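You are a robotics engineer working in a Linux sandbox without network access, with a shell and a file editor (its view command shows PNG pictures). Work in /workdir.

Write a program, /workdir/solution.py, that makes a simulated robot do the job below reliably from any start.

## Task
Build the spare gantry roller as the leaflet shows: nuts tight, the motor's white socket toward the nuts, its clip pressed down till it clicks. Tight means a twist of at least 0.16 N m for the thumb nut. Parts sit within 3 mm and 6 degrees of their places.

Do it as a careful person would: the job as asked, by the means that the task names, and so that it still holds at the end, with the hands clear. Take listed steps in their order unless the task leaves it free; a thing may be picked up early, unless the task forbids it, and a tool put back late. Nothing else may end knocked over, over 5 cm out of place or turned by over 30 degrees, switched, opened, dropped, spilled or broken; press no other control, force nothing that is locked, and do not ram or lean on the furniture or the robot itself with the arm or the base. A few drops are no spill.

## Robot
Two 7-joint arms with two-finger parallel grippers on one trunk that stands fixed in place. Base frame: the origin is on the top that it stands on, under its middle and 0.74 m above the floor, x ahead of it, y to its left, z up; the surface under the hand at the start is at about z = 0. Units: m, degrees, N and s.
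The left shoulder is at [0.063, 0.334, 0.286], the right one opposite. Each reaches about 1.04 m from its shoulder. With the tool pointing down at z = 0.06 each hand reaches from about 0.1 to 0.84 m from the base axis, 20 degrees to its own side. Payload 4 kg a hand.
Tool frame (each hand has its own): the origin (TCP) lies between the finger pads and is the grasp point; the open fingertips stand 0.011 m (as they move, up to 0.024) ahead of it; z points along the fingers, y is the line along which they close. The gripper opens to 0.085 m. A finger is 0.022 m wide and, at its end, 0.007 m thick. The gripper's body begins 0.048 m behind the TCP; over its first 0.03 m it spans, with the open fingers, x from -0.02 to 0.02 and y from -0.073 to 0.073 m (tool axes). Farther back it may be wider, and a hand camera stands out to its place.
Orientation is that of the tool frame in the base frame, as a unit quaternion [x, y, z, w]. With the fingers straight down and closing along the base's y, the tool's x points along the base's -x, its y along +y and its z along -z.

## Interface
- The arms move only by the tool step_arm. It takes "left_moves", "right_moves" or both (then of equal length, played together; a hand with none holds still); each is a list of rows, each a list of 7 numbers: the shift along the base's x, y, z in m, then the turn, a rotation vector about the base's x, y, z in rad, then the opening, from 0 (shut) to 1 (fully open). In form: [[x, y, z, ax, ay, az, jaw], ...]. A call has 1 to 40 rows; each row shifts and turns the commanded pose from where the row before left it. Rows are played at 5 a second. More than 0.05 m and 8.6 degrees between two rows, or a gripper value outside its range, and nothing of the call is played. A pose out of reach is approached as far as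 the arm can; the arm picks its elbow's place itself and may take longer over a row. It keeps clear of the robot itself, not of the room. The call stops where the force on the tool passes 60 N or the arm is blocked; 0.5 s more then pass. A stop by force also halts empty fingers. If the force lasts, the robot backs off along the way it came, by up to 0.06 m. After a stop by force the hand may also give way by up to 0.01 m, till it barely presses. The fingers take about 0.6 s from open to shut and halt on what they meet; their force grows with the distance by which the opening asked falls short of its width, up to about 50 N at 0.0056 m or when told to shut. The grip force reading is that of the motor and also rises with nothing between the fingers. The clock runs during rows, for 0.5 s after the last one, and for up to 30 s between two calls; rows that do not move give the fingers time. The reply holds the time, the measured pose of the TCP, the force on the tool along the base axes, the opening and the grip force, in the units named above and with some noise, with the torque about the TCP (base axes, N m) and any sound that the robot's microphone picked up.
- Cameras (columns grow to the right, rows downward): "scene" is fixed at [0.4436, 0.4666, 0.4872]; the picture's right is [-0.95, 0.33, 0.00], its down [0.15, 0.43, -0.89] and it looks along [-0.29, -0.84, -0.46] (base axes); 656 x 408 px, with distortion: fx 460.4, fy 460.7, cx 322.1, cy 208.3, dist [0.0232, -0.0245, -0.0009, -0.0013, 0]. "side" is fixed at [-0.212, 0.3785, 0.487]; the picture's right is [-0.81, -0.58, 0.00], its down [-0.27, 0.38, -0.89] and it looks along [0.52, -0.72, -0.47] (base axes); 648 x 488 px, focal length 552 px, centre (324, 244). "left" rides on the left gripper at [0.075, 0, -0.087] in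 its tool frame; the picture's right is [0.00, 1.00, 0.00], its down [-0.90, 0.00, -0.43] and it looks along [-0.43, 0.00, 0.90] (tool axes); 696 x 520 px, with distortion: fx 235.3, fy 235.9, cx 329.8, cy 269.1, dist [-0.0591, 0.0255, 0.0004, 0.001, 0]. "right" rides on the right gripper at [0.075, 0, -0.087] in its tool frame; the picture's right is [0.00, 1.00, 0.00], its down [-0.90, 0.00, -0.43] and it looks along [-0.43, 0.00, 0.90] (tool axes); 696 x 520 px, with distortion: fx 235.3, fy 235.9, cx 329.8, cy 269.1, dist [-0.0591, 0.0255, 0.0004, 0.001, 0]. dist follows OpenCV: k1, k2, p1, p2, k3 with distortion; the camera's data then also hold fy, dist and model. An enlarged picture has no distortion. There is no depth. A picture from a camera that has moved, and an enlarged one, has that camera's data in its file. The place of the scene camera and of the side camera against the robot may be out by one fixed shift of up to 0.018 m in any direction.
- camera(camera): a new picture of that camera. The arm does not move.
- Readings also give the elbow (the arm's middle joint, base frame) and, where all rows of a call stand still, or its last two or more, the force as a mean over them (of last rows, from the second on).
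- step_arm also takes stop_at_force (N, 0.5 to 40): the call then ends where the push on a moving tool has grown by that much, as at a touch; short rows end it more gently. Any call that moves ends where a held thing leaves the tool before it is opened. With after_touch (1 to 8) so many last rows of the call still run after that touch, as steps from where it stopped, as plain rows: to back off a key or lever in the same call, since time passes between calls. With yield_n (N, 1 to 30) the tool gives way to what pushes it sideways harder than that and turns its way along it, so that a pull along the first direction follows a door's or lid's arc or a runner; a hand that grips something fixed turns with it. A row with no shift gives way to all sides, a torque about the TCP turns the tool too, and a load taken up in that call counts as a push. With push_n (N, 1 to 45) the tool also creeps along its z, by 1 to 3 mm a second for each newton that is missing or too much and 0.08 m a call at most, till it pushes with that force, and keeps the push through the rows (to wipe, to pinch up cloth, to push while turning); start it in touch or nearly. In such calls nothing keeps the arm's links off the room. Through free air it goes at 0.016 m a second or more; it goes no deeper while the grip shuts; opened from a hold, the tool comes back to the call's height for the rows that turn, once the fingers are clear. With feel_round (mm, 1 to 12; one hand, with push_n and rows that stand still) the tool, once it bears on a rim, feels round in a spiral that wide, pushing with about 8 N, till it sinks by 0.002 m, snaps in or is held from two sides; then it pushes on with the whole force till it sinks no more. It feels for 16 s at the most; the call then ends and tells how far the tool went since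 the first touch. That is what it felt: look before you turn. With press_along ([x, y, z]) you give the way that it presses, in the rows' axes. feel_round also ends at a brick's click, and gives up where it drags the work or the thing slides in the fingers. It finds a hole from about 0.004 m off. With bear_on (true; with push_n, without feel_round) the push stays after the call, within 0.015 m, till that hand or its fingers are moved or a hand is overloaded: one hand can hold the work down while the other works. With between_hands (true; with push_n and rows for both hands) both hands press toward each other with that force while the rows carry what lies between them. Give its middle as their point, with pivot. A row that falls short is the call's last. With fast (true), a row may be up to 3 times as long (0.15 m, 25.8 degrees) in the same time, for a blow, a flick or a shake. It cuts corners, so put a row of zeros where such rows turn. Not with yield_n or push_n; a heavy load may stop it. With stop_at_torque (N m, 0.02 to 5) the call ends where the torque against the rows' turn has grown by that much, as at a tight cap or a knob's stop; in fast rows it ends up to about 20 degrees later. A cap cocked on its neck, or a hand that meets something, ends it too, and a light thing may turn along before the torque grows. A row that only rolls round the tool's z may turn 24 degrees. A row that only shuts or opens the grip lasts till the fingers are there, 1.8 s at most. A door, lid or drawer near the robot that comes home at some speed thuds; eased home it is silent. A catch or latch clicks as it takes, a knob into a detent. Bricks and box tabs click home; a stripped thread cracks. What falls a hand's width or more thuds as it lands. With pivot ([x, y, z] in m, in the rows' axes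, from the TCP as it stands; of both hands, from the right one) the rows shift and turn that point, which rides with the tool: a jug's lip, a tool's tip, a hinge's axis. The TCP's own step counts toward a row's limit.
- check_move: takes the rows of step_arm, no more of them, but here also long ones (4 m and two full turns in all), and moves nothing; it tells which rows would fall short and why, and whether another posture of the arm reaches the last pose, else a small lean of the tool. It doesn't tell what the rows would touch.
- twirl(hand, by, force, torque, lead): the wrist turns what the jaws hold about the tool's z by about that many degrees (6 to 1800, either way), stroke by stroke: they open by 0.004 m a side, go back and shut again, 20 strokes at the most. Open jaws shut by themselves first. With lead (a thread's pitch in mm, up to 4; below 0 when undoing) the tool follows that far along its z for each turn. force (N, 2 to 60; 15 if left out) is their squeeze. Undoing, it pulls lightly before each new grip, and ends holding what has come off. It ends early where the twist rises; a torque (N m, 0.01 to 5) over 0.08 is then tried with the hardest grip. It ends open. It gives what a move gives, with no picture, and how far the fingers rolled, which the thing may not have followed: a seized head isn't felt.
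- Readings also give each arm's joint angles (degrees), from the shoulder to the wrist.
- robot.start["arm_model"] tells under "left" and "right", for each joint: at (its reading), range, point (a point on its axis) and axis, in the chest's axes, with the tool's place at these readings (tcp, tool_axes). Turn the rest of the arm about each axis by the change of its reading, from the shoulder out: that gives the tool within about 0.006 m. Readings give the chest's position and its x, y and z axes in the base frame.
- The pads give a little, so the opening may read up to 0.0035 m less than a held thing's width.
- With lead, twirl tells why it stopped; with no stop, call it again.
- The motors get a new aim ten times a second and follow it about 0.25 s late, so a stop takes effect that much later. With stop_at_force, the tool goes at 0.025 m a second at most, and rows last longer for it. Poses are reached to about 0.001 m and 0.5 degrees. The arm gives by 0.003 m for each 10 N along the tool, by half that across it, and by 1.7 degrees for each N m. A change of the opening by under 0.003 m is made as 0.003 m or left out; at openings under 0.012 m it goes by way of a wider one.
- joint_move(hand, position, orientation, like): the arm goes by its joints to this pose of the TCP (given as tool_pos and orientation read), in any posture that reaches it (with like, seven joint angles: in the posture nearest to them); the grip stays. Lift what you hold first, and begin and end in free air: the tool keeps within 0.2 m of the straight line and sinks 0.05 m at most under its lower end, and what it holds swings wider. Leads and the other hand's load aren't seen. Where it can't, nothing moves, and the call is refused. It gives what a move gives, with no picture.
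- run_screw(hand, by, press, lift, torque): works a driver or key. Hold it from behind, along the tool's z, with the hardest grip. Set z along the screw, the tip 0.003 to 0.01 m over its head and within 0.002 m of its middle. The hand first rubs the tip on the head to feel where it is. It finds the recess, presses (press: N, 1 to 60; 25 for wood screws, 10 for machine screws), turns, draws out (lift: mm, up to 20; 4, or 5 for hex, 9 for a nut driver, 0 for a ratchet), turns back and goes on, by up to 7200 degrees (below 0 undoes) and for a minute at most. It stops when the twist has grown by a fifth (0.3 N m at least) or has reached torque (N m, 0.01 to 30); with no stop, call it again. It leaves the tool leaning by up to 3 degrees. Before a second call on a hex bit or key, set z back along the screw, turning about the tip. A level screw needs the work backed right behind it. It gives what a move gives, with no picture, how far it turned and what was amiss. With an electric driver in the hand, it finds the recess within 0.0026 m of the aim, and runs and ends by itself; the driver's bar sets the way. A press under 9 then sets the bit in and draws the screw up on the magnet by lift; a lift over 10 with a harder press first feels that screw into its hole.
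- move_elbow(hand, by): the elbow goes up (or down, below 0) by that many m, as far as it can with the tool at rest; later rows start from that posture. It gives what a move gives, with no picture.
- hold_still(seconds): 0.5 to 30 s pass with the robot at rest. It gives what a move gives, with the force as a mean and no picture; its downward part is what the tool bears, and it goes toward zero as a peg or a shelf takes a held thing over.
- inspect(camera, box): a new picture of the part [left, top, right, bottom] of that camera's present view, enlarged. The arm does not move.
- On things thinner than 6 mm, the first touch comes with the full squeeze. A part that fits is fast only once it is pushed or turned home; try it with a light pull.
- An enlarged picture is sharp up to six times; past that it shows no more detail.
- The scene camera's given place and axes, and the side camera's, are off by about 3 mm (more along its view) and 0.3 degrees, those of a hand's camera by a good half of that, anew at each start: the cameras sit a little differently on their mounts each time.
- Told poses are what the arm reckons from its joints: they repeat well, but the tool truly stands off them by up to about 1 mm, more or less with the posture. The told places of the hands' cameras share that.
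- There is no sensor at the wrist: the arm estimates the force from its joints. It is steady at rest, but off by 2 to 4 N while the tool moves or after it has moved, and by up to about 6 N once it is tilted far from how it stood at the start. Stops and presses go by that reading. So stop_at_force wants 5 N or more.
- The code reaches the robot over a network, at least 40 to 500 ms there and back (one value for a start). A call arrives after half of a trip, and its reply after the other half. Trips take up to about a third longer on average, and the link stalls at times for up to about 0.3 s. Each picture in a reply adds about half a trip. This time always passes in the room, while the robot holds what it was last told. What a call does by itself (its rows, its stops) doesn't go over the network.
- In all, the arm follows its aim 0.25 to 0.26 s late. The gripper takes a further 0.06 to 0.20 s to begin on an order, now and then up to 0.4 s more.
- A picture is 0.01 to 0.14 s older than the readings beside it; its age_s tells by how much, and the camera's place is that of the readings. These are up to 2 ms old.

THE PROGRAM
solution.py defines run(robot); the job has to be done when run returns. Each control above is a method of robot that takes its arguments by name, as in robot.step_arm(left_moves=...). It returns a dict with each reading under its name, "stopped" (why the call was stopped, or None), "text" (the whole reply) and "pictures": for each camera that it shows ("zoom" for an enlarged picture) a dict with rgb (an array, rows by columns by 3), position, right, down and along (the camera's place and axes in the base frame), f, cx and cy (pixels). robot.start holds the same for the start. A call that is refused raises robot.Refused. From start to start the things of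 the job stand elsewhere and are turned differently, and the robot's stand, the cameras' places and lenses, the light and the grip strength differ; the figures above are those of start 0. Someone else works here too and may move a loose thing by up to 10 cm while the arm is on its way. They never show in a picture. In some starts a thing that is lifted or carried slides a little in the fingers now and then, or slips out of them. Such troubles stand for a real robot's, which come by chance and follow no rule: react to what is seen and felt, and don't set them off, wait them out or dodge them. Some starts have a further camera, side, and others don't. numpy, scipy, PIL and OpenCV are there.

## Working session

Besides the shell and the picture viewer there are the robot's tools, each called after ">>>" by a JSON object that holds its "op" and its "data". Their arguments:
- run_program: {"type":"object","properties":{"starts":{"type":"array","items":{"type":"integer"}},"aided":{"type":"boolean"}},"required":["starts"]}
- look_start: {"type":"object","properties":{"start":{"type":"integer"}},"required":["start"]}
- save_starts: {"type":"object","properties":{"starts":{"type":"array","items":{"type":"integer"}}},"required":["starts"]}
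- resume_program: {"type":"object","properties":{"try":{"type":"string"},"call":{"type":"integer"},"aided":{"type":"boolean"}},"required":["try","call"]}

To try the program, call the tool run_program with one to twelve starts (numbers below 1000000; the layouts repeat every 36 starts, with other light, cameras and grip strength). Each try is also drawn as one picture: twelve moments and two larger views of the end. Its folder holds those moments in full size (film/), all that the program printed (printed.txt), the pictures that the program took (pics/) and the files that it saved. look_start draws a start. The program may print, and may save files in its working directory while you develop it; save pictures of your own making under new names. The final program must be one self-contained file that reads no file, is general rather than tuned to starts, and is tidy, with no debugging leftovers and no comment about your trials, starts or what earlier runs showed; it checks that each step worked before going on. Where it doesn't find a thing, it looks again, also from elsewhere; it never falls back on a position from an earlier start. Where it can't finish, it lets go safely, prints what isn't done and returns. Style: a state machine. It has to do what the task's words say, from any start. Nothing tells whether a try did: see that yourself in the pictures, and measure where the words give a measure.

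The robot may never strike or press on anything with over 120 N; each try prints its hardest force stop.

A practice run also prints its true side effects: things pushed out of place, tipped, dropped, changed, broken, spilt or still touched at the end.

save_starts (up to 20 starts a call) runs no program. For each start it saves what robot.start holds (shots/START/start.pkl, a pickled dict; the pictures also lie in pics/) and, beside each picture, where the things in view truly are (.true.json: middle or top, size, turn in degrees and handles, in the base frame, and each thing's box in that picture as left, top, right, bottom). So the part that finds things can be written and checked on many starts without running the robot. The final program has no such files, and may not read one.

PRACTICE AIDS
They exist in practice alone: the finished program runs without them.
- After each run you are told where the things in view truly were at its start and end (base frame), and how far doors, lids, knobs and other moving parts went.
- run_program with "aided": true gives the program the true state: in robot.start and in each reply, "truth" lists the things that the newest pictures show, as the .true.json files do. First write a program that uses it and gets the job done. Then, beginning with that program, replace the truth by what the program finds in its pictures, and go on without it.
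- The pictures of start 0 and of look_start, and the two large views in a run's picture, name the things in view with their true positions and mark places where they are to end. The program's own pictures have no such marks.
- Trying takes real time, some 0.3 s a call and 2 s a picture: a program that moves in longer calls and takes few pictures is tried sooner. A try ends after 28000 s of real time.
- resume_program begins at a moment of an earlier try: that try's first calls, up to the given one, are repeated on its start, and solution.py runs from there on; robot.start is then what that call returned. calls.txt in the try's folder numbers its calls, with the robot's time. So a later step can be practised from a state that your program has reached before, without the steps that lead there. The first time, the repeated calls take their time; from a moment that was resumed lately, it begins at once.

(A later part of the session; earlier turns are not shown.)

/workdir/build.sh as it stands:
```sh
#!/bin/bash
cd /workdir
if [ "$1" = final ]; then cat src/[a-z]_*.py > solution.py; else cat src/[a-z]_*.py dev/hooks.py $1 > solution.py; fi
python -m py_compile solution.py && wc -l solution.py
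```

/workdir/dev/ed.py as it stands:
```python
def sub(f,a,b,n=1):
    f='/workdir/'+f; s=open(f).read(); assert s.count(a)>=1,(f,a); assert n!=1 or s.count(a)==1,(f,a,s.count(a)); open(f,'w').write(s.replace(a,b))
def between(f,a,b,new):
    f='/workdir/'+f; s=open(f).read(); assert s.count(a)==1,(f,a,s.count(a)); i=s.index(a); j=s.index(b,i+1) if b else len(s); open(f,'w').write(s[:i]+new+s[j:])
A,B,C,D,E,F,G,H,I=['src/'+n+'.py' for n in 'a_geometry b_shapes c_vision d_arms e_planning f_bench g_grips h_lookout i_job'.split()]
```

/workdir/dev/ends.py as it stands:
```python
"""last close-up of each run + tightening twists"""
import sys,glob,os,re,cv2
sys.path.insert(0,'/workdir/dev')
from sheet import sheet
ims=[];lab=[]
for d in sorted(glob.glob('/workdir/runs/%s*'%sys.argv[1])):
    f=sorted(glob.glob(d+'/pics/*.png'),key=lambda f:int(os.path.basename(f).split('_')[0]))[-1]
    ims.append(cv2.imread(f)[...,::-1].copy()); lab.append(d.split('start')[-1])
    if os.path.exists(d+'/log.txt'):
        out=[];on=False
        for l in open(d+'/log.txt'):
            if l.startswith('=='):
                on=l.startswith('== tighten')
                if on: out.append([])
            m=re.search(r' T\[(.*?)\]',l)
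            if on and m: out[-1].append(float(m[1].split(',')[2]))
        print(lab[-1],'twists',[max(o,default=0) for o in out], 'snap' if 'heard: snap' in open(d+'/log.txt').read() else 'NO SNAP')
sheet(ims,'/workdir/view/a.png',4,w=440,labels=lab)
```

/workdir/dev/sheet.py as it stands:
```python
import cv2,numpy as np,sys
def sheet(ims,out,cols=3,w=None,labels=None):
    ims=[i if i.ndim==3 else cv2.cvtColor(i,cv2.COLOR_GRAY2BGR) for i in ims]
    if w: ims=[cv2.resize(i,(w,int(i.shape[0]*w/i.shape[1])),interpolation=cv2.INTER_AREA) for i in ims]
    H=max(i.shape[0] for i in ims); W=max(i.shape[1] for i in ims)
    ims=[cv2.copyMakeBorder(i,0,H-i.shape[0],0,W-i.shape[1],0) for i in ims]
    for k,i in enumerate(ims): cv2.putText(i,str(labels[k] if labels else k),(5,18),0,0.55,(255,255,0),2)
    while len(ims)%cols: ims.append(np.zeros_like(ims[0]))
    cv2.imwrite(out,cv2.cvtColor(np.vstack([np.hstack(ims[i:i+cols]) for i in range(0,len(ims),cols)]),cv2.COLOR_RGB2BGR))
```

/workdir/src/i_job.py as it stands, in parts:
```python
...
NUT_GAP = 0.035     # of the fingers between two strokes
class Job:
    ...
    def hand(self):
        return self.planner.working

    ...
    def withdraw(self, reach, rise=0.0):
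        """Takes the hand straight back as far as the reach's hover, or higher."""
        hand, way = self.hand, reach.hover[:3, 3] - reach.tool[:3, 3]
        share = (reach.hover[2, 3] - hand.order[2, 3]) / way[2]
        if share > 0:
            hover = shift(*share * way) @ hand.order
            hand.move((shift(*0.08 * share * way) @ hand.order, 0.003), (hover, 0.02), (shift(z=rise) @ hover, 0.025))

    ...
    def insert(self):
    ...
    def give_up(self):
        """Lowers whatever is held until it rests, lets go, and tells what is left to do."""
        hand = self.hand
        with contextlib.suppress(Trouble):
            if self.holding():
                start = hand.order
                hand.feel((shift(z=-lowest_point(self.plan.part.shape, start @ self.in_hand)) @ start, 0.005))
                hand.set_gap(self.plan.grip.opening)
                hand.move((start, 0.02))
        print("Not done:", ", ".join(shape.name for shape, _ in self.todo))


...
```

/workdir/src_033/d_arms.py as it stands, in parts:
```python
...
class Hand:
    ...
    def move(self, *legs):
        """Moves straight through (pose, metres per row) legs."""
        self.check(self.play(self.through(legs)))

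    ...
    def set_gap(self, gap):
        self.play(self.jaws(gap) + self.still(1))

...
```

```bash
cd /workdir; for s in 160 179 162 159; do echo "== $s"; n=$(grep -n "did not get" runs/034_start$s/log.txt | head -1 | cut -d: -f1); sed -n "$((n-11)),$((n+28))p" runs/034_start$s/log.txt | grep -v "inspect\|camera\|^==\|^parts" | cut -c1-200; done
```

```text
== 160
plan spacer [129.5, -187.5, 4.9, 0.3, 0.0] right pitch -30 cost 25.1 pick 0.1 place 13.5 [ 55.  27.   1. 130.  -6.  53.  -4.] [ 30.  28.  -1. 123.  17.  57.  16.] 
#125 t285.9 r335 cpu4.6 step_arm right  2rows d[0. 0. 0.] jaw28.0 -> [ 232.1 -327.6  132.7] F[0.1, 0.9, -0.3] gap27.6 gf0 q[ 13  23  -2 127  10  60   8] T[-0.03, -0.01, 0.01]
#126 t288.6 r337 cpu0.0 joint_move right  -> [ 133.2 -183.4  102.7] F[1.7, 0.1, 0.2] gap27.6 gf0 q[ 54  27   0 130  -5  53  -5] off1
locate spacer [131.2, -187.9, 5.9, 0.3, 0.1] [ 1.7 -0.4  1.   0.1 -0.1 -0. ] sup0.85 col0.94 seen1.00
#128 t293.2 r341 cpu0.1 step_arm right {'stop_at_force': 8} 17rows d[  1.7  -0.4 -73.9] jaw28.0 -> [ 135.  -183.8   28.6] F[-0.2, 2.5, 1.6] gap27.6 gf0 q[ 53  40  -1 132  -6  38  -4] T[-0.14, 0.02, 0.
#129 t294.8 r342 cpu0.0 step_arm right  2rows d[0. 0. 0.] jaw0.0 -> [ 135.  -183.7   28.6] F[-0.3, 2.5, 1.6] gap0.0 gf37 q[ 53  40  -1 132  -6  38  -4]
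#130 t296.4 r344 cpu0.0 step_arm right  2rows d[0. 0. 0.] jaw28.0 -> [ 135.  -183.7   28.6] F[-0.2, 2.5, 1.6] gap28.0 gf0 q[ 53  40  -1 132  -6  38  -4] T[-0.15, 0.02, 0.32]
#131 t298.7 r345 cpu0.0 step_arm right  8rows d[-0.1 -0.1 90. ] jaw28.0 -> [ 134.9 -184.3  118.7] F[-0.5, 0.7, 0.0] gap28.0 gf0 q[ 53  25  -1 129  -5  56  -6] T[-0.09, 0.04, -0.01]
TROUBLE in pick : the fingers did not get the spacer
#132 t301.1 r347 cpu0.6 step_arm right  2rows d[0. 0. 0.] jaw85.3 -> [ 134.9 -184.1  118.3] F[0.3, 0.0, 0.5] gap85.2 gf0 q[ 53  25  -1 129  -5  56  -5]
#133 t303.8 r349 cpu0.0 joint_move right  -> [  78.8 -151.1  250. ] F[0.3, 0.7, 0.0] gap85.2 gf0 q[ 80 -14  -3 129  -1  65 -38] off4
plan spacer [159.4, -95.1, 5.0, 0.3, 0.2] right pitch -15 cost 21.3 pick 0.1 place 13.6 [ 61.  23.   3. 127. -11.  44. -18.] [ 12.  20.  -0. 129.   1.  46.   2.] 
#136 t309.9 r357 cpu3.8 step_arm right  2rows d[0. 0. 0.] jaw28.0 -> [  79.  -150.9  249.8] F[0.4, 0.6, 0.0] gap28.0 gf0 q[ 80 -14  -3 129  -1  65 -38] T[-0.12, 0.09, -0.01]
#137 t312.6 r359 cpu0.0 joint_move right  -> [159.9 -95.3 102.5] F[-0.3, 0.4, 1.4] gap28.0 gf0 q[ 60  23   2 127 -11  44 -18] off1
locate spacer [159.1, -94.5, 5.6, 0.3, 0.3] [-0.3  0.6  0.6  0.  -0.   0. ] sup0.82 col0.98 seen1.00
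#139 t317.1 r362 cpu0.0 step_arm right {'stop_at_force': 8} 17rows d[ -0.3   0.6 -74.4] jaw28.0 -> [159.5 -94.7  28.1] F[-1.2, 0.9, 3.7] gap28.0 gf0 q[ 58  35   0 130 -14  29 -15] T[0.01, -0.17, 0.09]
#140 t318.7 r364 cpu0.0 step_arm right  2rows d[0. 0. 0.] jaw0.0 -> [159.5 -94.6  28.2] F[-0.7, 0.5, 3.0] gap14.8 gf45 q[ 58  35   0 130 -14  29 -15]
#141 t321.2 r367 cpu0.0 step_arm right  8rows d[-0.1 -0.1 90. ] jaw0.0 -> [159.5 -94.3 117.7] F[-0.5, 0.8, 0.2] gap14.8 gf46 q[ 60  21   2 126 -10  47 -20]
#142 t324.3 r370 cpu0.0 joint_move right  -> [ 280.3 -288.7  113.2] F[-0.4, 1.8, 2.5] gap14.8 gf46 q[ 11  20   0 129   1  46   2] off0
held spacer [-0.2  0.   0.6 -0.1  0.1  0. ] sup0.70 col0.39 seen0.78
seat [-0.1  0.3 -0.   0.1  0.3 -0.1] sup0.70 seen0.68
#145 t329.2 r378 cpu0.0 step_arm right {'stop_at_force': 6} 15rows d[  0.7   0.3 -46. ] jaw0.0 -> [ 280.5 -287.9   68.1] F[-0.3, 1.0, 4.4] gap14.8 gf46 q[ 12  27   0 132   2  36   2]
== 179
#27 t72.6 r97 cpu6.7 step_arm right  2rows d[0. 0. 0.] jaw30.0 -> [ 280.5 -649.8  350.1] F[0.7, 0.3, 0.2] gap30.4 gf0 q[-55  10   1  87   0  83 -34]
#28 t75.8 r99 cpu0.1 joint_move right  -> [ 287.5 -284.2  172.3] F[-0.1, -0.5, 0.9] gap30.4 gf0 q[ -3  23   0 116 -11  71 -33] off0
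#29 t79.2 r101 cpu0.0 joint_move right  -> [  46.1 -165.3  101.1] F[1.0, 0.7, -0.5] gap30.4 gf0 q[ 58  36   1 130 -23  58  -7] off1
locate idler [37.1, -170.3, 6.0, -0.2, 0.1] [-0.  -0.   0.1  0.   0.1  0. ] sup0.91 col1.00 seen1.00
#31 t83.3 r105 cpu0.0 step_arm right {'stop_at_force': 8} 17rows d[  0.   -0.  -74.9] jaw30.0 -> [  46.1 -165.1   26.2] F[-1.4, 0.5, 1.0] gap30.4 gf0 q[ 56  49  -1 130 -26  45  -2]
#32 t84.7 r106 cpu0.0 step_arm right  2rows d[0. 0. 0.] jaw0.0 -> [  46.1 -165.1   26.2] F[-1.4, 0.5, 1.0] gap0.0 gf28 q[ 56  49  -1 130 -26  45  -2]
#33 t86.0 r107 cpu0.0 step_arm right  2rows d[0. 0. 0.] jaw30.0 -> [  46.3 -165.1   25.9] F[-1.3, 0.5, 1.1] gap30.1 gf0 q[ 56  49  -1 130 -26  45  -1]
#34 t88.0 r108 cpu0.0 step_arm right  7rows d[ 0.1 -0.  90. ] jaw30.0 -> [  46.8 -165.1  116.1] F[-0.5, -0.6, -0.5] gap30.1 gf0 q[ 57  34   0 130 -22  60  -8]
TROUBLE in pick : the fingers did not get the idler
#35 t90.1 r110 cpu0.5 step_arm right  2rows d[0. 0. 0.] jaw85.3 -> [  46.9 -165.2  115.7] F[-0.6, -0.2, -0.5] gap85.1 gf0 q[ 57  34   0 129 -22  60  -9]
#36 t93.0 r112 cpu0.0 joint_move right  -> [  80.7 -149.7  250.5] F[-0.6, -0.2, -1.8] gap85.1 gf0 q[ 79 -14  -3 129  -1  65   8] off4
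plan idler [-32.0, -147.4, 6.1, -0.2, 0.1] right pitch -15 cost 20.1 pick 6.2 place 3.3 [121.  19.  -5. 135.  12.  41.  13.] [ -6.  20.   2. 129. -14.  44. -25.] 
#39 t100.8 r124 cpu6.1 step_arm right  2rows d[0. 0. 0.] jaw30.0 -> [  80.6 -149.8  250.3] F[-0.8, -0.5, -2.0] gap29.4 gf0 q[ 79 -14  -3 129  -1  65   8]
#40 t103.2 r126 cpu0.1 joint_move right  -> [ -32.3 -147.   202.3] F[-0.1, 0.8, 0.5] gap29.4 gf0 q[115   6 -12 125   8  64  19] off3
#41 t105.1 r127 cpu0.0 joint_move right  -> [ -32.3 -147.2  102.3] F[0.0, 0.3, 0.4] gap29.4 gf0 q[122  19  -4 135  11  41  14] off1
locate idler [-31.9, -147.4, 5.6, -0.2, 0.1] [ 0.1 -0.  -0.4  0.   0.1 -0. ] sup0.92 col0.95 seen1.00
#43 t109.2 r132 cpu0.0 step_arm right {'stop_at_force': 8} 17rows d[  0.1  -0.1 -75.4] jaw30.0 -> [ -32. -147.   27.] F[-0.4, 0.5, 1.1] gap29.4 gf0 q[125  34  -1 138  17  23   8]
#44 t110.5 r133 cpu0.0 step_arm right  2rows d[0. 0. 0.] jaw0.0 -> [ -32. -147.   27.] F[-0.3, 0.5, 1.3] gap17.3 gf39 q[125  34  -1 138  17  23   8]
#45 t112.5 r135 cpu0.0 step_arm right  7rows d[ 0.2 -0.1 90. ] jaw0.0 -> [ -32.1 -147.4  116.5] F[0.9, -0.4, -2.3] gap17.3 gf39 q[122  17  -5 134  10  44  15]
#46 t117.8 r144 cpu3.4 joint_move right  -> [  22.9 -164.8  160. ] F[0.0, -1.5, -0.3] gap0.0 gf31 q[100   4  -3 137   1  50  10] off8 | heard: thud STOP:stopped (right hand): the held thing left the t
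TROUBLE in bring : the right arm was stopped: stopped (right hand): the held thing left the tool; the commanded pose is now the measured one
#47 t119.1 r145 cpu0.0 step_arm right  2rows d[0. 0. 0.] jaw30.0 -> [  22.9 -164.8  160.1] F[-0.1, -1.4, -0.6] gap30.1 gf0 q[100   3  -3 137   1  50  10]
#48 t121.2 r147 cpu0.5 step_arm right  2rows d[0. 0. 0.] jaw85.3 -> [  22.9 -164.8  160. ] F[0.0, -1.4, -0.6] gap85.1 gf0 q[100   3  -3 137   1  50  10]
#49 t124.0 r149 cpu0.0 joint_move right  -> [ 180.4 -149.9  250.2] F[-1.3, 1.4, -0.6] gap85.1 gf0 q[ 56  -9   0 126   0  63  34] off0
== 162
plan spacer [423.4, 19.9, 4.9, -0.1, 0.0] right pitch 0 cost 8.6 pick 0.1 place 6.9 [ 44.  39.  -0.  91.   0.  50. 121.] [ 71.  40.  -0.  86.   0.  54. 124.] 
#74 t162.2 r189 cpu0.6 joint_move right  -> [423.3  19.6 100.5] F[0.5, 1.2, -2.2] gap27.6 gf0 q[ 43  39  -1  91   1  50 120] off1
locate spacer [422.6, 19.9, 5.7, -0.1, 0.2] [-0.8  0.   0.8  0.1  0.2  0. ] sup0.87 col1.00 seen1.00
#76 t166.6 r193 cpu0.0 step_arm right {'stop_at_force': 8} 17rows d[ -0.7  -0.  -74.2] jaw28.0 -> [422.9  19.8  26.1] F[-0.3, -0.7, -0.9] gap27.6 gf0 q[ 43  46  -1  94   0  40 121] T[0.21, -0.04, 0.15
#77 t167.9 r194 cpu0.0 step_arm right  2rows d[0. 0. 0.] jaw0.0 -> [422.9  19.8  26.1] F[-0.4, -0.7, -0.9] gap0.0 gf43 q[ 43  46  -1  94   0  40 121]
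#78 t169.3 r195 cpu0.0 step_arm right  2rows d[0. 0. 0.] jaw28.0 -> [422.9  19.8  26.1] F[-0.2, -0.7, -0.9] gap27.9 gf0 q[ 43  46  -1  94   0  40 121] T[0.21, -0.03, 0.15]
#79 t171.3 r197 cpu0.0 step_arm right  7rows d[ 0.3 -0.1 90. ] jaw28.0 -> [423.3  20.5 116.7] F[-1.2, -1.6, -3.4] gap27.9 gf0 q[ 43  38   0  90   0  52 122] T[0.37, -0.19, 0.18]
TROUBLE in pick : the fingers did not get the spacer
#80 t173.5 r199 cpu0.6 step_arm right  2rows d[0. 0. 0.] jaw85.3 -> [423.4  20.2 116.3] F[-1.2, -1.7, -2.8] gap85.2 gf0 q[ 43  38   0  90   0  52 122]
#81 t175.2 r200 cpu0.0 joint_move right  -> [380.6 -51.  250.5] F[-1.0, -0.2, -2.1] gap85.2 gf0 q[ 40  19  -1  94   0  67 139] off1
#84 t179.2 r208 cpu2.0 joint_move right  -> [380.7  49.6 249.6] F[-0.5, -0.8, -0.9] gap85.2 gf0 q[ 50  28   1  80  -1  72 131] off1
plan spacer [338.0, 14.3, 4.4, 1.3, 0.3] right pitch 0 cost 8.9 pick 0.1 place 6.9 [ 51.  33.  -0. 104.   1.  43. 130.] [ 71.  40.  -0.  86.   0.  54. 124.] 
#88 t185.3 r218 cpu2.2 step_arm right  2rows d[0. 0. 0.] jaw28.0 -> [380.8  49.5 249.6] F[-0.4, -0.9, -0.9] gap27.6 gf0 q[ 50  28   1  80  -1  72 131] T[0.37, -0.08, -0.02]
#89 t187.6 r219 cpu0.0 joint_move right  -> [338.3  14.3 100. ] F[2.2, 0.1, -2.1] gap27.6 gf0 q[ 50  33  -1 104   1  43 129] off1
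locate spacer [337.5, 14.8, 5.6, 1.3, 0.1] [-0.4  0.6  1.2  0.2  0.3 -0. ] sup0.85 col1.00 seen1.00
#91 t191.8 r223 cpu0.0 step_arm right {'stop_at_force': 8} 17rows d[ -0.4   0.5 -73.8] jaw28.0 -> [338.2  14.5  25.4] F[-1.0, -0.2, -0.7] gap27.6 gf0 q[ 50  41  -2 107   3  32 128] T[0.23, -0.12, 0.04
#92 t193.3 r224 cpu0.0 step_arm right  2rows d[0. 0. 0.] jaw0.0 -> [338.3  14.5  25.6] F[-1.2, -0.2, -0.3] gap15.9 gf54 q[ 50  41  -2 107   3  32 128]
#93 t195.5 r226 cpu0.0 step_arm right  8rows d[ 0.3 -0.2 90. ] jaw0.0 -> [338.4  14.7 115.8] F[-1.0, 0.0, -2.4] gap15.9 gf54 q[ 49  32  -2 103   2  46 129]
#94 t197.2 r228 cpu0.0 joint_move right  -> [229.2 169.8 111.1] F[0.8, -1.8, -0.7] gap15.9 gf54 q[ 69  41  -4  85   3  54 121] off3
held spacer [ 1.1 -0.3 -1.  -0.1  0.5 -0. ] sup0.68 col0.42 seen0.92
== 159
plan spacer [189.7, 64.1, 4.6, 0.6, 0.0] right pitch 0 cost 10.4 pick 1.6 place 6.9 [  72.   30.   -0.  109.    0.   40. -116.] [  49.   22.   -0.  123.    0.   36. -124.] 
#63 t137.5 r177 cpu0.4 joint_move right  -> [189.   63.7 100.5] F[-0.6, -1.8, 0.6] gap28.0 gf0 q[  73   30    2  110   -1   40 -115] off2
locate spacer [189.7, 64.2, 5.3, 0.6, 0.1] [-0.   0.1  0.6  0.  -0.   0. ] sup0.89 col0.91 seen1.00
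#65 t141.6 r181 cpu0.0 step_arm right {'stop_at_force': 8} 17rows d[ -0.    0.1 -74.4] jaw28.0 -> [189.2  63.9  25.1] F[-0.2, -2.6, -0.5] gap28.0 gf0 q[  73   39    2  113   -2   28 -114] T[0.46, 0.16
#66 t142.9 r182 cpu0.0 step_arm right  2rows d[0. 0. 0.] jaw0.0 -> [189.3  63.9  25.2] F[-0.2, -2.7, -0.5] gap0.0 gf29 q[  73   39    2  113   -2   28 -114]
#67 t144.3 r183 cpu0.0 step_arm right  2rows d[0. 0. 0.] jaw28.0 -> [189.3  63.9  25.2] F[-0.2, -2.7, -0.5] gap28.0 gf0 q[  73   39    2  113   -2   28 -114] T[0.47, 0.15, 0.14]
#68 t146.4 r185 cpu0.0 step_arm right  8rows d[-0. -0. 90.] jaw28.0 -> [189.7  64.1 115.9] F[0.8, -1.9, -1.1] gap28.0 gf0 q[  72   28    1  109    0   43 -116] T[0.41, 0.25, 0.09]
TROUBLE in pick : the fingers did not get the spacer
#69 t148.4 r187 cpu0.6 step_arm right  2rows d[0. 0. 0.] jaw85.3 -> [189.7  64.1 115.1] F[0.8, -1.9, -1.1] gap85.1 gf0 q[  72   28    1  109    0   43 -116]
#70 t150.3 r188 cpu0.0 joint_move right  -> [180.6  50.  250.8] F[-1.4, -1.3, -1.2] gap85.1 gf0 q[  73   15    1   99    0   65 -117] off1
plan spacer [222.0, 114.9, 4.5, 0.7, 0.0] right pitch 0 cost 8.7 pick 0.1 place 6.9 [  70.   36.   -0.   98.    0.   46. -114.] [  49.   22.   -0.  123.    0.   36. -124.] 
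#73 t154.9 r196 cpu2.7 step_arm right  2rows d[0. 0. 0.] jaw28.0 -> [180.8  49.9 250.3] F[-1.0, -1.6, -1.3] gap28.0 gf0 q[  73   15    1   99    0   65 -117] T[0.36, -0.21, 0.13]
#74 t156.6 r198 cpu0.0 joint_move right  -> [222.2 114.5  99.7] F[-2.8, -1.2, 0.2] gap28.0 gf0 q[  70   36    0   98    0   46 -115] off1
locate spacer [222.2, 114.7, 5.5, 0.7, 0.0] [ 0.2 -0.2  1.  -0.  -0.   0. ] sup0.88 col0.91 seen1.00
#76 t160.7 r201 cpu0.0 step_arm right {'stop_at_force': 8} 17rows d[  0.2  -0.2 -74. ] jaw28.0 -> [221.7 115.3  25.9] F[-0.6, -2.4, 1.2] gap28.0 gf0 q[  70   44    0  101    0   36 -114] T[0.26, 0.31,
#77 t162.1 r202 cpu0.0 step_arm right  2rows d[0. 0. 0.] jaw0.0 -> [221.7 115.3  25.9] F[-0.5, -2.5, 1.4] gap16.0 gf36 q[  70   44    0  101    0   36 -115]
#78 t164.0 r205 cpu0.0 step_arm right  7rows d[-0.  0. 90.] jaw0.0 -> [222.  115.  115.9] F[0.4, -0.9, -0.7] gap16.0 gf37 q[  70   34    1   97    0   48 -114]
#79 t165.9 r207 cpu0.0 joint_move right  -> [281.1 -73.1 110.8] F[-2.9, -1.4, 0.9] gap16.0 gf37 q[  50   22    1  123   -1   35 -124] off1
held spacer [ 0.5 -0.2 -0.  -0.1 -0.4  0. ] sup0.67 col0.78 seen0.87
seat [ 0.1 -0.1 -0.1  0.3  0.1  0.2] sup0.90 seen0.62
#82 t171.2 r215 cpu0.0 step_arm right {'stop_at_force': 6} 20rows d[ -0.    0.1 -71. ] jaw0.0 -> [280.9 -72.3  41.9] F[-0.3, -1.5, 2.0] gap16.0 gf37 q[  51   32    2  126   -1   22 -124] T[0.33, 0.14,
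```

```bash
cd /workdir; python dev/ends.py 034; ./build.sh; rm -rf src_033; cp -r src src_035
```

```text
144 twists [0.53, 0.39, 0.76] snap
159 twists [0.43, 0.41, 0.35] snap
160 twists [0.52, 0.52, 0.29] snap
162 twists [0.55, 0.4, 0.5] snap
171 twists [] NO SNAP
173 twists [0.47] NO SNAP
174 twists [0.29, 0.39, 0.37] snap
179 twists [0.69, 0.57, 0.26] snap
2486 solution.py
```

View /workdir/view/a.png

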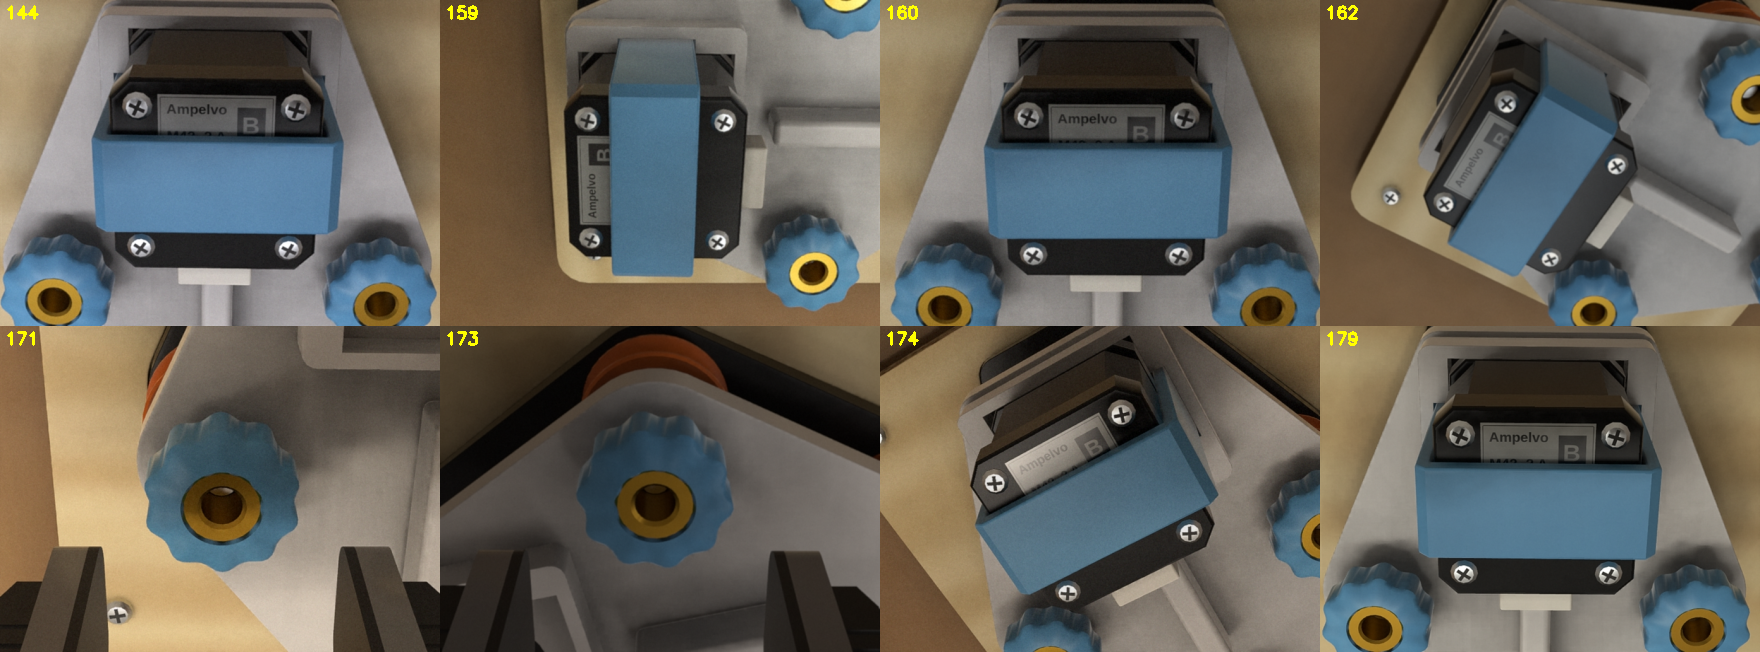

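```bash
cd /workdir; python - <<'E'
import sys; sys.path.insert(0,'/workdir/dev')
from ed import *
sub(I,"""                hand.move((start, 0.02))
        print("Not done:\"""","""                hand.move((start, 0.02))
            elif self.unfinished == self.revisit:
                hand.set_gap(NUT_GAP)
                self.withdraw(self.plan.place, 0.02)
        print("Not done:\"""")
E
./build.sh; rm -rf src_035; cp -r src src_035
```

```text
2489 solution.py
```

>>> {"op": "run_program", "data": {"starts": [171,173,156,151,170,152,164,154]}}

```text
start 171: the program ran to its end; ended at 1096 s after 468 calls; force stops 0; side effects: none; picture: runs/035_start171/film.png
truly, at the start (base frame, m): spacer middle [0.27, 0.028, 0.005], turned 167.0 degrees; spacer middle [0.111, 0.081, 0.005], turned -168.0 degrees; grooved wheel middle [0.203, 0.293, 0.007], turned 153.0 degrees; spacer middle [0.222, 0.031, 0.005], turned -15.0 degrees; spacer middle [0.439, 0.253, 0.005], turned 106.0 degrees; grooved wheel middle [0.387, 0.175, 0.007], turned -166.0 degrees; spacer middle [0.314, 0.016, 0.005], turned -168.0 degrees; spacer middle [0.15, -0.022, 0.005], turned -179.0 degrees; grooved wheel middle [0.409, 0.062, 0.007], turned 9.0 degrees; belt idler middle [0.183, 0.041, 0.006], turned -119.0 degrees; belt idler middle [0.309, 0.065, 0.006], turned -46.0 degrees; motor plate middle [0.421, -0.396, 0.011], turned -135.0 degrees; stepper motor middle [0.226, -0.361, 0.038], turned -36.0 degrees; thumb nut middle [0.363, -0.524, 0.009], turned 20.0 degrees; thumb nut middle [0.134, -0.16, 0.009], turned -162.0 degrees; thumb nut middle [0.364, -0.187, 0.009], turned -33.0 degrees
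truly, at the end (base frame, m): spacer middle [0.23, -0.079, 0.045], turned -142.0 degrees; spacer middle [0.282, -0.038, 0.045], turned 160.0 degrees; grooved wheel middle [0.23, -0.079, 0.033], turned 122.0 degrees; spacer middle [0.28, -0.122, 0.021], turned -46.0 degrees; spacer middle [0.28, -0.122, 0.045], turned 90.0 degrees; grooved wheel middle [0.28, -0.122, 0.033], turned 179.0 degrees; spacer middle [0.282, -0.038, 0.021], turned -138.0 degrees; spacer middle [0.23, -0.079, 0.021], turned -168.0 degrees; grooved wheel middle [0.282, -0.038, 0.033], turned 6.0 degrees; belt idler middle [0.307, -0.094, 0.037], turned -176.0 degrees; belt idler middle [0.308, -0.066, 0.037], turned -84.0 degrees; motor plate middle [0.284, -0.08, 0.061], turned -91.0 degrees; stepper motor middle [0.326, -0.081, 0.067], turned -91.0 degrees; thumb nut middle [0.281, -0.122, 0.067], turned -115.0 degrees; thumb nut middle [0.23, -0.079, 0.067], turned 102.0 degrees; thumb nut middle [0.282, -0.038, 0.067], turned -146.0 degrees
pick: the right arm was stopped: stopped in row 8 (right hand): the held thing left the tool; the commanded pose is now the measured one
pick: the fingers did not get the spacer
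pick: the right arm was stopped: stopped in row 7 (right hand): the held thing left the tool; the commanded pose is now the measured one
approach: no clear route for the left arm
The gantry roller is built.

start 173: the program ran to its end; ended at 1079 s after 462 calls; force stops 0; side effects: none; picture: runs/035_start173/film.png
truly, at the start (base frame, m): spacer middle [0.093, -0.014, 0.005], turned -107.0 degrees; spacer middle [0.392, 0.1, 0.005], turned -134.0 degrees; grooved wheel middle [0.442, 0.268, 0.007], turned 106.0 degrees; spacer middle [0.434, 0.043, 0.005], turned 148.0 degrees; spacer middle [0.388, -0.067, 0.005], turned 146.0 degrees; grooved wheel middle [0.289, 0.192, 0.007], turned -68.0 degrees; spacer middle [0.174, 0.147, 0.005], turned -90.0 degrees; spacer middle [0.241, 0.115, 0.005], turned -124.0 degrees; grooved wheel middle [0.152, -0.019, 0.007], turned 97.0 degrees; belt idler middle [0.231, 0.163, 0.006], turned 111.0 degrees; belt idler middle [0.071, 0.108, 0.006], turned -142.0 degrees; motor plate middle [0.327, -0.26, 0.021], turned -102.0 degrees; stepper motor middle [0.388, -0.394, 0.038], turned -104.0 degrees; thumb nut middle [0.19, -0.136, 0.009], turned -78.0 degrees; thumb nut middle [0.08, -0.243, 0.009], turned -62.0 degrees; thumb nut middle [0.177, -0.333, 0.009], turned 104.0 degrees
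truly, at the end (base frame, m): spacer middle [0.23, -0.029, 0.045], turned -103.0 degrees; spacer middle [0.281, -0.072, 0.045], turned -143.0 degrees; grooved wheel middle [0.23, -0.029, 0.033], turned 106.0 degrees; spacer middle [0.23, -0.029, 0.021], turned 166.0 degrees; spacer middle [0.282, 0.012, 0.021], turned 146.0 degrees; grooved wheel middle [0.281, -0.072, 0.033], turned -57.0 degrees; spacer middle [0.282, 0.012, 0.045], turned -98.0 degrees; spacer middle [0.28, -0.072, 0.021], turned -140.0 degrees; grooved wheel middle [0.282, 0.012, 0.033], turned 60.0 degrees; belt idler middle [0.307, -0.016, 0.037], turned 97.0 degrees; motor plate middle [0.284, -0.03, 0.061], turned -91.0 degrees; stepper motor middle [0.326, -0.03, 0.067], turned -91.0 degrees; thumb nut middle [0.282, 0.012, 0.067], turned -100.0 degrees; thumb nut middle [0.23, -0.029, 0.067], turned -55.0 degrees; thumb nut middle [0.281, -0.072, 0.067], turned 42.0 degrees; motor clip middle [0.329, -0.03, 0.083], turned 89.0 degrees
bring: the left arm was stopped: stopped (left hand): the held thing left the tool; the commanded pose is now the measured one
The gantry roller is built.

start 156: the program ran to its end; ended at 927 s after 425 calls; force stops 0; side effects: none; picture: runs/035_start156/film.png
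truly, at the start (base frame, m): spacer middle [0.432, 0.035, 0.005], turned 149.0 degrees; spacer middle [0.094, -0.114, 0.005], turned 104.0 degrees; grooved wheel middle [0.278, 0.156, 0.007], turned 31.0 degrees; spacer middle [0.081, -0.077, 0.005], turned -129.0 degrees; spacer middle [0.382, 0.129, 0.005], turned 171.0 degrees; grooved wheel middle [0.334, 0.091, 0.007], turned -5.0 degrees; spacer middle [0.134, 0.297, 0.005], turned -158.0 degrees; spacer middle [0.268, 0.267, 0.005], turned -24.0 degrees; grooved wheel middle [0.073, 0.211, 0.007], turned 62.0 degrees; belt idler middle [0.22, 0.186, 0.006], turned -1.0 degrees; belt idler middle [0.29, 0.212, 0.006], turned 33.0 degrees; motor plate middle [0.318, -0.199, 0.024], turned -125.0 degrees; stepper motor middle [0.403, -0.274, 0.024], turned -3.0 degrees; thumb nut middle [0.044, -0.233, 0.009], turned 58.0 degrees; thumb nut middle [0.186, -0.286, 0.009], turned -101.0 degrees; thumb nut middle [0.419, -0.156, 0.009], turned -98.0 degrees
truly, at the end (base frame, m): spacer middle [0.281, 0.012, 0.021], turned 179.0 degrees; spacer middle [0.23, -0.029, 0.021], turned 85.0 degrees; grooved wheel middle [0.281, -0.071, 0.033], turned 0.0 degrees; spacer middle [0.281, -0.071, 0.045], turned -165.0 degrees; spacer middle [0.281, -0.072, 0.021], turned -157.0 degrees; grooved wheel middle [0.282, 0.013, 0.033], turned 26.0 degrees; spacer middle [0.23, -0.029, 0.045], turned -140.0 degrees; spacer middle [0.282, 0.013, 0.045], turned -42.0 degrees; grooved wheel middle [0.23, -0.029, 0.033], turned 25.0 degrees; belt idler middle [0.307, -0.016, 0.037], turned -37.0 degrees; belt idler middle [0.307, -0.044, 0.037], turned -10.0 degrees; motor plate middle [0.284, -0.029, 0.061], turned -90.0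 degrees; stepper motor middle [0.326, -0.03, 0.067], turned -91.0 degrees; thumb nut middle [0.23, -0.029, 0.067], turned 18.0 degrees; thumb nut middle [0.281, -0.072, 0.067], turned 131.0 degrees; thumb nut middle [0.282, 0.012, 0.067], turned 133.0 degrees
The gantry roller is built.

start 151: the program ran to its end; ended at 1026 s after 447 calls; force stops 0; side effects: none; picture: runs/035_start151/film.png
truly, at the start (base frame, m): spacer middle [0.43, 0.179, 0.005], turned 158.0 degrees; spacer middle [0.187, 0.11, 0.005], turned 46.0 degrees; grooved wheel middle [0.4, -0.086, 0.007], turned -49.0 degrees; spacer middle [0.236, 0.104, 0.005], turned 83.0 degrees; spacer middle [0.332, 0.25, 0.005], turned -99.0 degrees; grooved wheel middle [0.265, 0.265, 0.007], turned 51.0 degrees; spacer middle [0.192, 0.061, 0.005], turned -88.0 degrees; spacer middle [0.274, 0.083, 0.005], turned -126.0 degrees; grooved wheel middle [0.323, 0.158, 0.007], turned -81.0 degrees; belt idler middle [0.36, 0.296, 0.006], turned -125.0 degrees; belt idler middle [0.154, 0.286, 0.006], turned -124.0 degrees; motor plate middle [0.218, -0.173, 0.021], turned 87.0 degrees; stepper motor middle [0.272, -0.372, 0.024], turned 127.0 degrees; thumb nut middle [0.158, -0.123, 0.009], turned -136.0 degrees; thumb nut middle [0.097, -0.18, 0.009], turned 177.0 degrees; thumb nut middle [0.221, -0.419, 0.009], turned 81.0 degrees
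truly, at the end (base frame, m): spacer middle [0.28, -0.072, 0.045], turned 155.0 degrees; spacer middle [0.282, 0.012, 0.045], turned 31.0 degrees; grooved wheel middle [0.282, 0.012, 0.033], turned -49.0 degrees; spacer middle [0.229, -0.029, 0.021], turned 81.0 degrees; spacer middle [0.229, -0.029, 0.045], turned -96.0 degrees; grooved wheel middle [0.229, -0.029, 0.033], turned 36.0 degrees; spacer middle [0.281, -0.072, 0.021], turned -137.0 degrees; spacer middle [0.282, 0.012, 0.021], turned -127.0 degrees; grooved wheel middle [0.281, -0.072, 0.033], turned -87.0 degrees; belt idler middle [0.307, -0.044, 0.037], turned -68.0 degrees; belt idler middle [0.308, -0.016, 0.037], turned -179.0 degrees; motor plate middle [0.284, -0.03, 0.061], turned -91.0 degrees; stepper motor middle [0.326, -0.03, 0.067], turned -91.0 degrees; thumb nut middle [0.282, 0.012, 0.067], turned -144.0 degrees; thumb nut middle [0.28, -0.072, 0.067], turned 119.0 degrees; thumb nut middle [0.23, -0.029, 0.067], turned -57.0 degrees
The gantry roller is built.

start 170: the program ran to its end; ended at 923 s after 439 calls; force stops 0; side effects: none; picture: runs/035_start170/film.png
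truly, at the start (base frame, m): spacer middle [0.415, 0.114, 0.005], turned -174.0 degrees; spacer middle [0.12, 0.13, 0.005], turned -9.0 degrees; grooved wheel middle [0.286, 0.176, 0.007], turned -176.0 degrees; spacer middle [0.243, 0.243, 0.005], turned -175.0 degrees; spacer middle [0.386, 0.199, 0.005], turned 70.0 degrees; grooved wheel middle [0.022, 0.208, 0.007], turned 166.0 degrees; spacer middle [0.362, 0.107, 0.005], turned -114.0 degrees; spacer middle [0.295, 0.068, 0.005], turned -132.0 degrees; grooved wheel middle [0.329, 0.333, 0.007], turned 31.0 degrees; belt idler middle [0.182, 0.072, 0.006], turned -17.0 degrees; belt idler middle [0.385, 0.16, 0.006], turned -156.0 degrees; motor plate middle [0.216, -0.236, 0.022], turned -40.0 degrees; stepper motor middle [0.184, -0.369, 0.024], turned 54.0 degrees; thumb nut middle [0.494, -0.309, 0.009], turned -139.0 degrees; thumb nut middle [0.164, 0.022, 0.009], turned -117.0 degrees; thumb nut middle [0.373, -0.17, 0.009], turned -47.0 degrees
truly, at the end (base frame, m): spacer middle [0.23, -0.029, 0.021], turned -160.0 degrees; grooved wheel middle [0.282, 0.012, 0.033], turned -179.0 degrees; spacer middle [0.23, -0.029, 0.045], turned 170.0 degrees; spacer middle [0.28, -0.072, 0.045], turned 54.0 degrees; grooved wheel middle [0.281, -0.072, 0.033], turned 45.0 degrees; spacer middle [0.281, -0.072, 0.021], turned -120.0 degrees; spacer middle [0.282, 0.012, 0.021], turned -134.0 degrees; grooved wheel middle [0.23, -0.029, 0.033], turned 29.0 degrees; belt idler middle [0.307, -0.016, 0.037], turned -20.0 degrees; belt idler middle [0.307, -0.044, 0.037], turned -157.0 degrees; motor plate middle [0.284, -0.029, 0.061], turned -91.0 degrees; stepper motor middle [0.326, -0.03, 0.067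], turned -90.0 degrees; thumb nut middle [0.23, -0.029, 0.067], turned 132.0 degrees; thumb nut middle [0.282, 0.012, 0.067], turned 140.0 degrees; thumb nut middle [0.281, -0.072, 0.067], turned -75.0 degrees; motor clip middle [0.329, -0.03, 0.083], turned 90.0 degrees
pick: the fingers did not get the idler
The gantry roller is built.

start 152: the program ran to its end; ended at 920 s after 454 calls; force stops 0; side effects: none; picture: runs/035_start152/film.png
truly, at the start (base frame, m): spacer middle [0.225, 0.086, 0.005], turned 172.0 degrees; spacer middle [0.226, 0.196, 0.005], turned -49.0 degrees; grooved wheel middle [0.298, 0.157, 0.007], turned 125.0 degrees; spacer middle [0.234, 0.137, 0.005], turned 49.0 degrees; spacer middle [0.131, 0.044, 0.005], turned 147.0 degrees; grooved wheel middle [0.299, 0.078, 0.007], turned 50.0 degrees; spacer middle [0.366, 0.291, 0.005], turned -165.0 degrees; spacer middle [0.21, -0.159, 0.005], turned -74.0 degrees; grooved wheel middle [0.456, 0.195, 0.007], turned -144.0 degrees; belt idler middle [0.184, 0.258, 0.006], turned 136.0 degrees; belt idler middle [0.399, 0.144, 0.006], turned 75.0 degrees; motor plate middle [0.228, -0.275, 0.024], turned 92.0 degrees; stepper motor middle [0.183, -0.52, 0.038], turned -132.0 degrees; thumb nut middle [0.492, -0.416, 0.009], turned -146.0 degrees; thumb nut middle [0.089, -0.432, 0.009], turned -101.0 degrees; thumb nut middle [0.065, -0.162, 0.009], turned 142.0 degrees
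truly, at the end (base frame, m): spacer middle [0.23, -0.072, 0.021], turned 154.0 degrees; spacer middle [0.23, -0.072, 0.045], turned -70.0 degrees; grooved wheel middle [0.23, -0.072, 0.033], turned 107.0 degrees; spacer middle [0.231, 0.012, 0.045], turned 48.0 degrees; spacer middle [0.179, -0.029, 0.021], turned 122.0 degrees; grooved wheel middle [0.231, 0.012, 0.033], turned 58.0 degrees; spacer middle [0.179, -0.03, 0.045], turned -170.0 degrees; spacer middle [0.231, 0.012, 0.021], turned -47.0 degrees; grooved wheel middle [0.179, -0.029, 0.033], turned -127.0 degrees; belt idler middle [0.256, -0.044, 0.037], turned 119.0 degrees; belt idler middle [0.257, -0.017, 0.037], turned 75.0 degrees; motor plate middle [0.233, -0.03, 0.061], turned -91.0 degrees; stepper motor middle [0.183, -0.52, 0.038], turned -132.0 degrees; thumb nut middle [0.231, 0.012, 0.067], turned -159.0 degrees; thumb nut middle [0.371, -0.21, 0.009], turned -142.0 degrees; thumb nut middle [0.23, -0.072, 0.067], turned 67.0 degrees
approach: no clear route for the right arm
bring: no clear route for the right arm
bring: no clear route for the right arm
bring: no clear route for the right arm
bring: no clear route for the right arm
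bring: no clear route for the right arm
bring: no clear route for the right arm
bring: no clear route for the right arm
bring: no clear route for the right arm
bring: no clear route for the right arm
bring: no clear route for the right arm
Not done: nut, motor, clip

start 164: the program ran to its end; ended at 1105 s after 460 calls; force stops 0; side effects: none; picture: runs/035_start164/film.png
truly, at the start (base frame, m): spacer middle [0.167, 0.154, 0.005], turned 31.0 degrees; spacer middle [0.099, 0.065, 0.005], turned -108.0 degrees; grooved wheel middle [0.212, 0.208, 0.007], turned 123.0 degrees; spacer middle [0.386, 0.286, 0.005], turned 20.0 degrees; spacer middle [0.261, 0.115, 0.005], turned -178.0 degrees; grooved wheel middle [0.112, 0.244, 0.007], turned 175.0 degrees; spacer middle [0.098, -0.093, 0.005], turned -22.0 degrees; spacer middle [0.345, 0.023, 0.005], turned -40.0 degrees; grooved wheel middle [0.213, 0.091, 0.007], turned -151.0 degrees; belt idler middle [0.288, 0.294, 0.006], turned -121.0 degrees; belt idler middle [0.182, 0.268, 0.006], turned 137.0 degrees; motor plate middle [0.28, -0.203, 0.023], turned -147.0 degrees; stepper motor middle [0.357, -0.347, 0.038], turned 112.0 degrees; thumb nut middle [0.037, -0.412, 0.009], turned 107.0 degrees; thumb nut middle [0.141, -0.236, 0.009], turned 43.0 degrees; thumb nut middle [0.518, -0.378, 0.009], turned -70.0 degrees
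truly, at the end (base frame, m): spacer middle [0.231, 0.013, 0.045], turned 14.0 degrees; spacer middle [0.18, -0.029, 0.021], turned -126.0 degrees; grooved wheel middle [0.231, -0.071, 0.033], turned 92.0 degrees; spacer middle [0.231, -0.071, 0.045], turned 20.0 degrees; spacer middle [0.231, -0.072, 0.021], turned -180.0 degrees; grooved wheel middle [0.18, -0.029, 0.033], turned -171.0 degrees; spacer middle [0.232, 0.012, 0.021], turned -41.0 degrees; grooved wheel middle [0.232, 0.013, 0.033], turned -122.0 degrees; belt idler middle [0.257, -0.044, 0.037], turned -167.0 degrees; belt idler middle [0.257, -0.016, 0.037], turned 96.0 degrees; motor plate middle [0.234, -0.03, 0.061], turned -91.0 degrees; stepper motor middle [0.276, -0.03, 0.067], turned -91.0 degrees; thumb nut middle [0.18, -0.029, 0.067], turned 51.0 degrees; thumb nut middle [0.231, -0.072, 0.067], turned -84.0 degrees; thumb nut middle [0.232, 0.012, 0.067], turned -12.0 degrees; motor clip middle [0.279, -0.03, 0.083], turned -91.0 degrees
The gantry roller is built.

start 154: the program ran to its end; ended at 935 s after 416 calls; force stops 0; side effects: none; picture: runs/035_start154/film.png
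truly, at the start (base frame, m): spacer middle [0.406, -0.196, 0.005], turned 15.0 degrees; spacer middle [0.31, -0.019, 0.005], turned 13.0 degrees; grooved wheel middle [0.295, 0.193, 0.007], turned 77.0 degrees; spacer middle [0.18, -0.17, 0.005], turned 93.0 degrees; spacer middle [0.075, 0.006, 0.005], turned -96.0 degrees; grooved wheel middle [0.339, 0.034, 0.007], turned -86.0 degrees; spacer middle [0.414, -0.108, 0.005], turned -69.0 degrees; spacer middle [0.218, 0.252, 0.005], turned 108.0 degrees; grooved wheel middle [0.238, 0.013, 0.007], turned -179.0 degrees; belt idler middle [0.175, 0.021, 0.006], turned 113.0 degrees; belt idler middle [0.265, 0.063, 0.006], turned 149.0 degrees; motor plate middle [0.204, -0.334, 0.019], turned -10.0 degrees; stepper motor middle [0.163, -0.607, 0.038], turned -66.0 degrees; thumb nut middle [0.421, -0.272, 0.009], turned -49.0 degrees; thumb nut middle [0.435, -0.428, 0.009], turned 34.0 degrees; thumb nut middle [0.429, -0.574, 0.009], turned -91.0 degrees
truly, at the end (base frame, m): spacer middle [0.229, -0.13, 0.021], turned 42.0 degrees; spacer middle [0.28, -0.172, 0.021], turned -3.0 degrees; grooved wheel middle [0.229, -0.129, 0.033], turned 75.0 degrees; spacer middle [0.28, -0.172, 0.045], turned 108.0 degrees; spacer middle [0.229, -0.129, 0.045], turned -124.0 degrees; grooved wheel middle [0.281, -0.088, 0.033], turned -89.0 degrees; spacer middle [0.281, -0.088, 0.021], turned -54.0 degrees; spacer middle [0.281, -0.088, 0.045], turned 78.0 degrees; grooved wheel middle [0.28, -0.172, 0.033], turned 138.0 degrees; belt idler middle [0.307, -0.144, 0.037], turned 83.0 degrees; belt idler middle [0.307, -0.116, 0.037], turned 163.0 degrees; motor plate middle [0.283, -0.13, 0.061], turned -91.0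 degrees; stepper motor middle [0.325, -0.131, 0.067], turned -90.0 degrees; thumb nut middle [0.281, -0.088, 0.067], turned -126.0 degrees; thumb nut middle [0.28, -0.172, 0.067], turned 81.0 degrees; thumb nut middle [0.229, -0.13, 0.067], turned -95.0 degrees
pick: the fingers did not get the wheel
The gantry roller is built.
```

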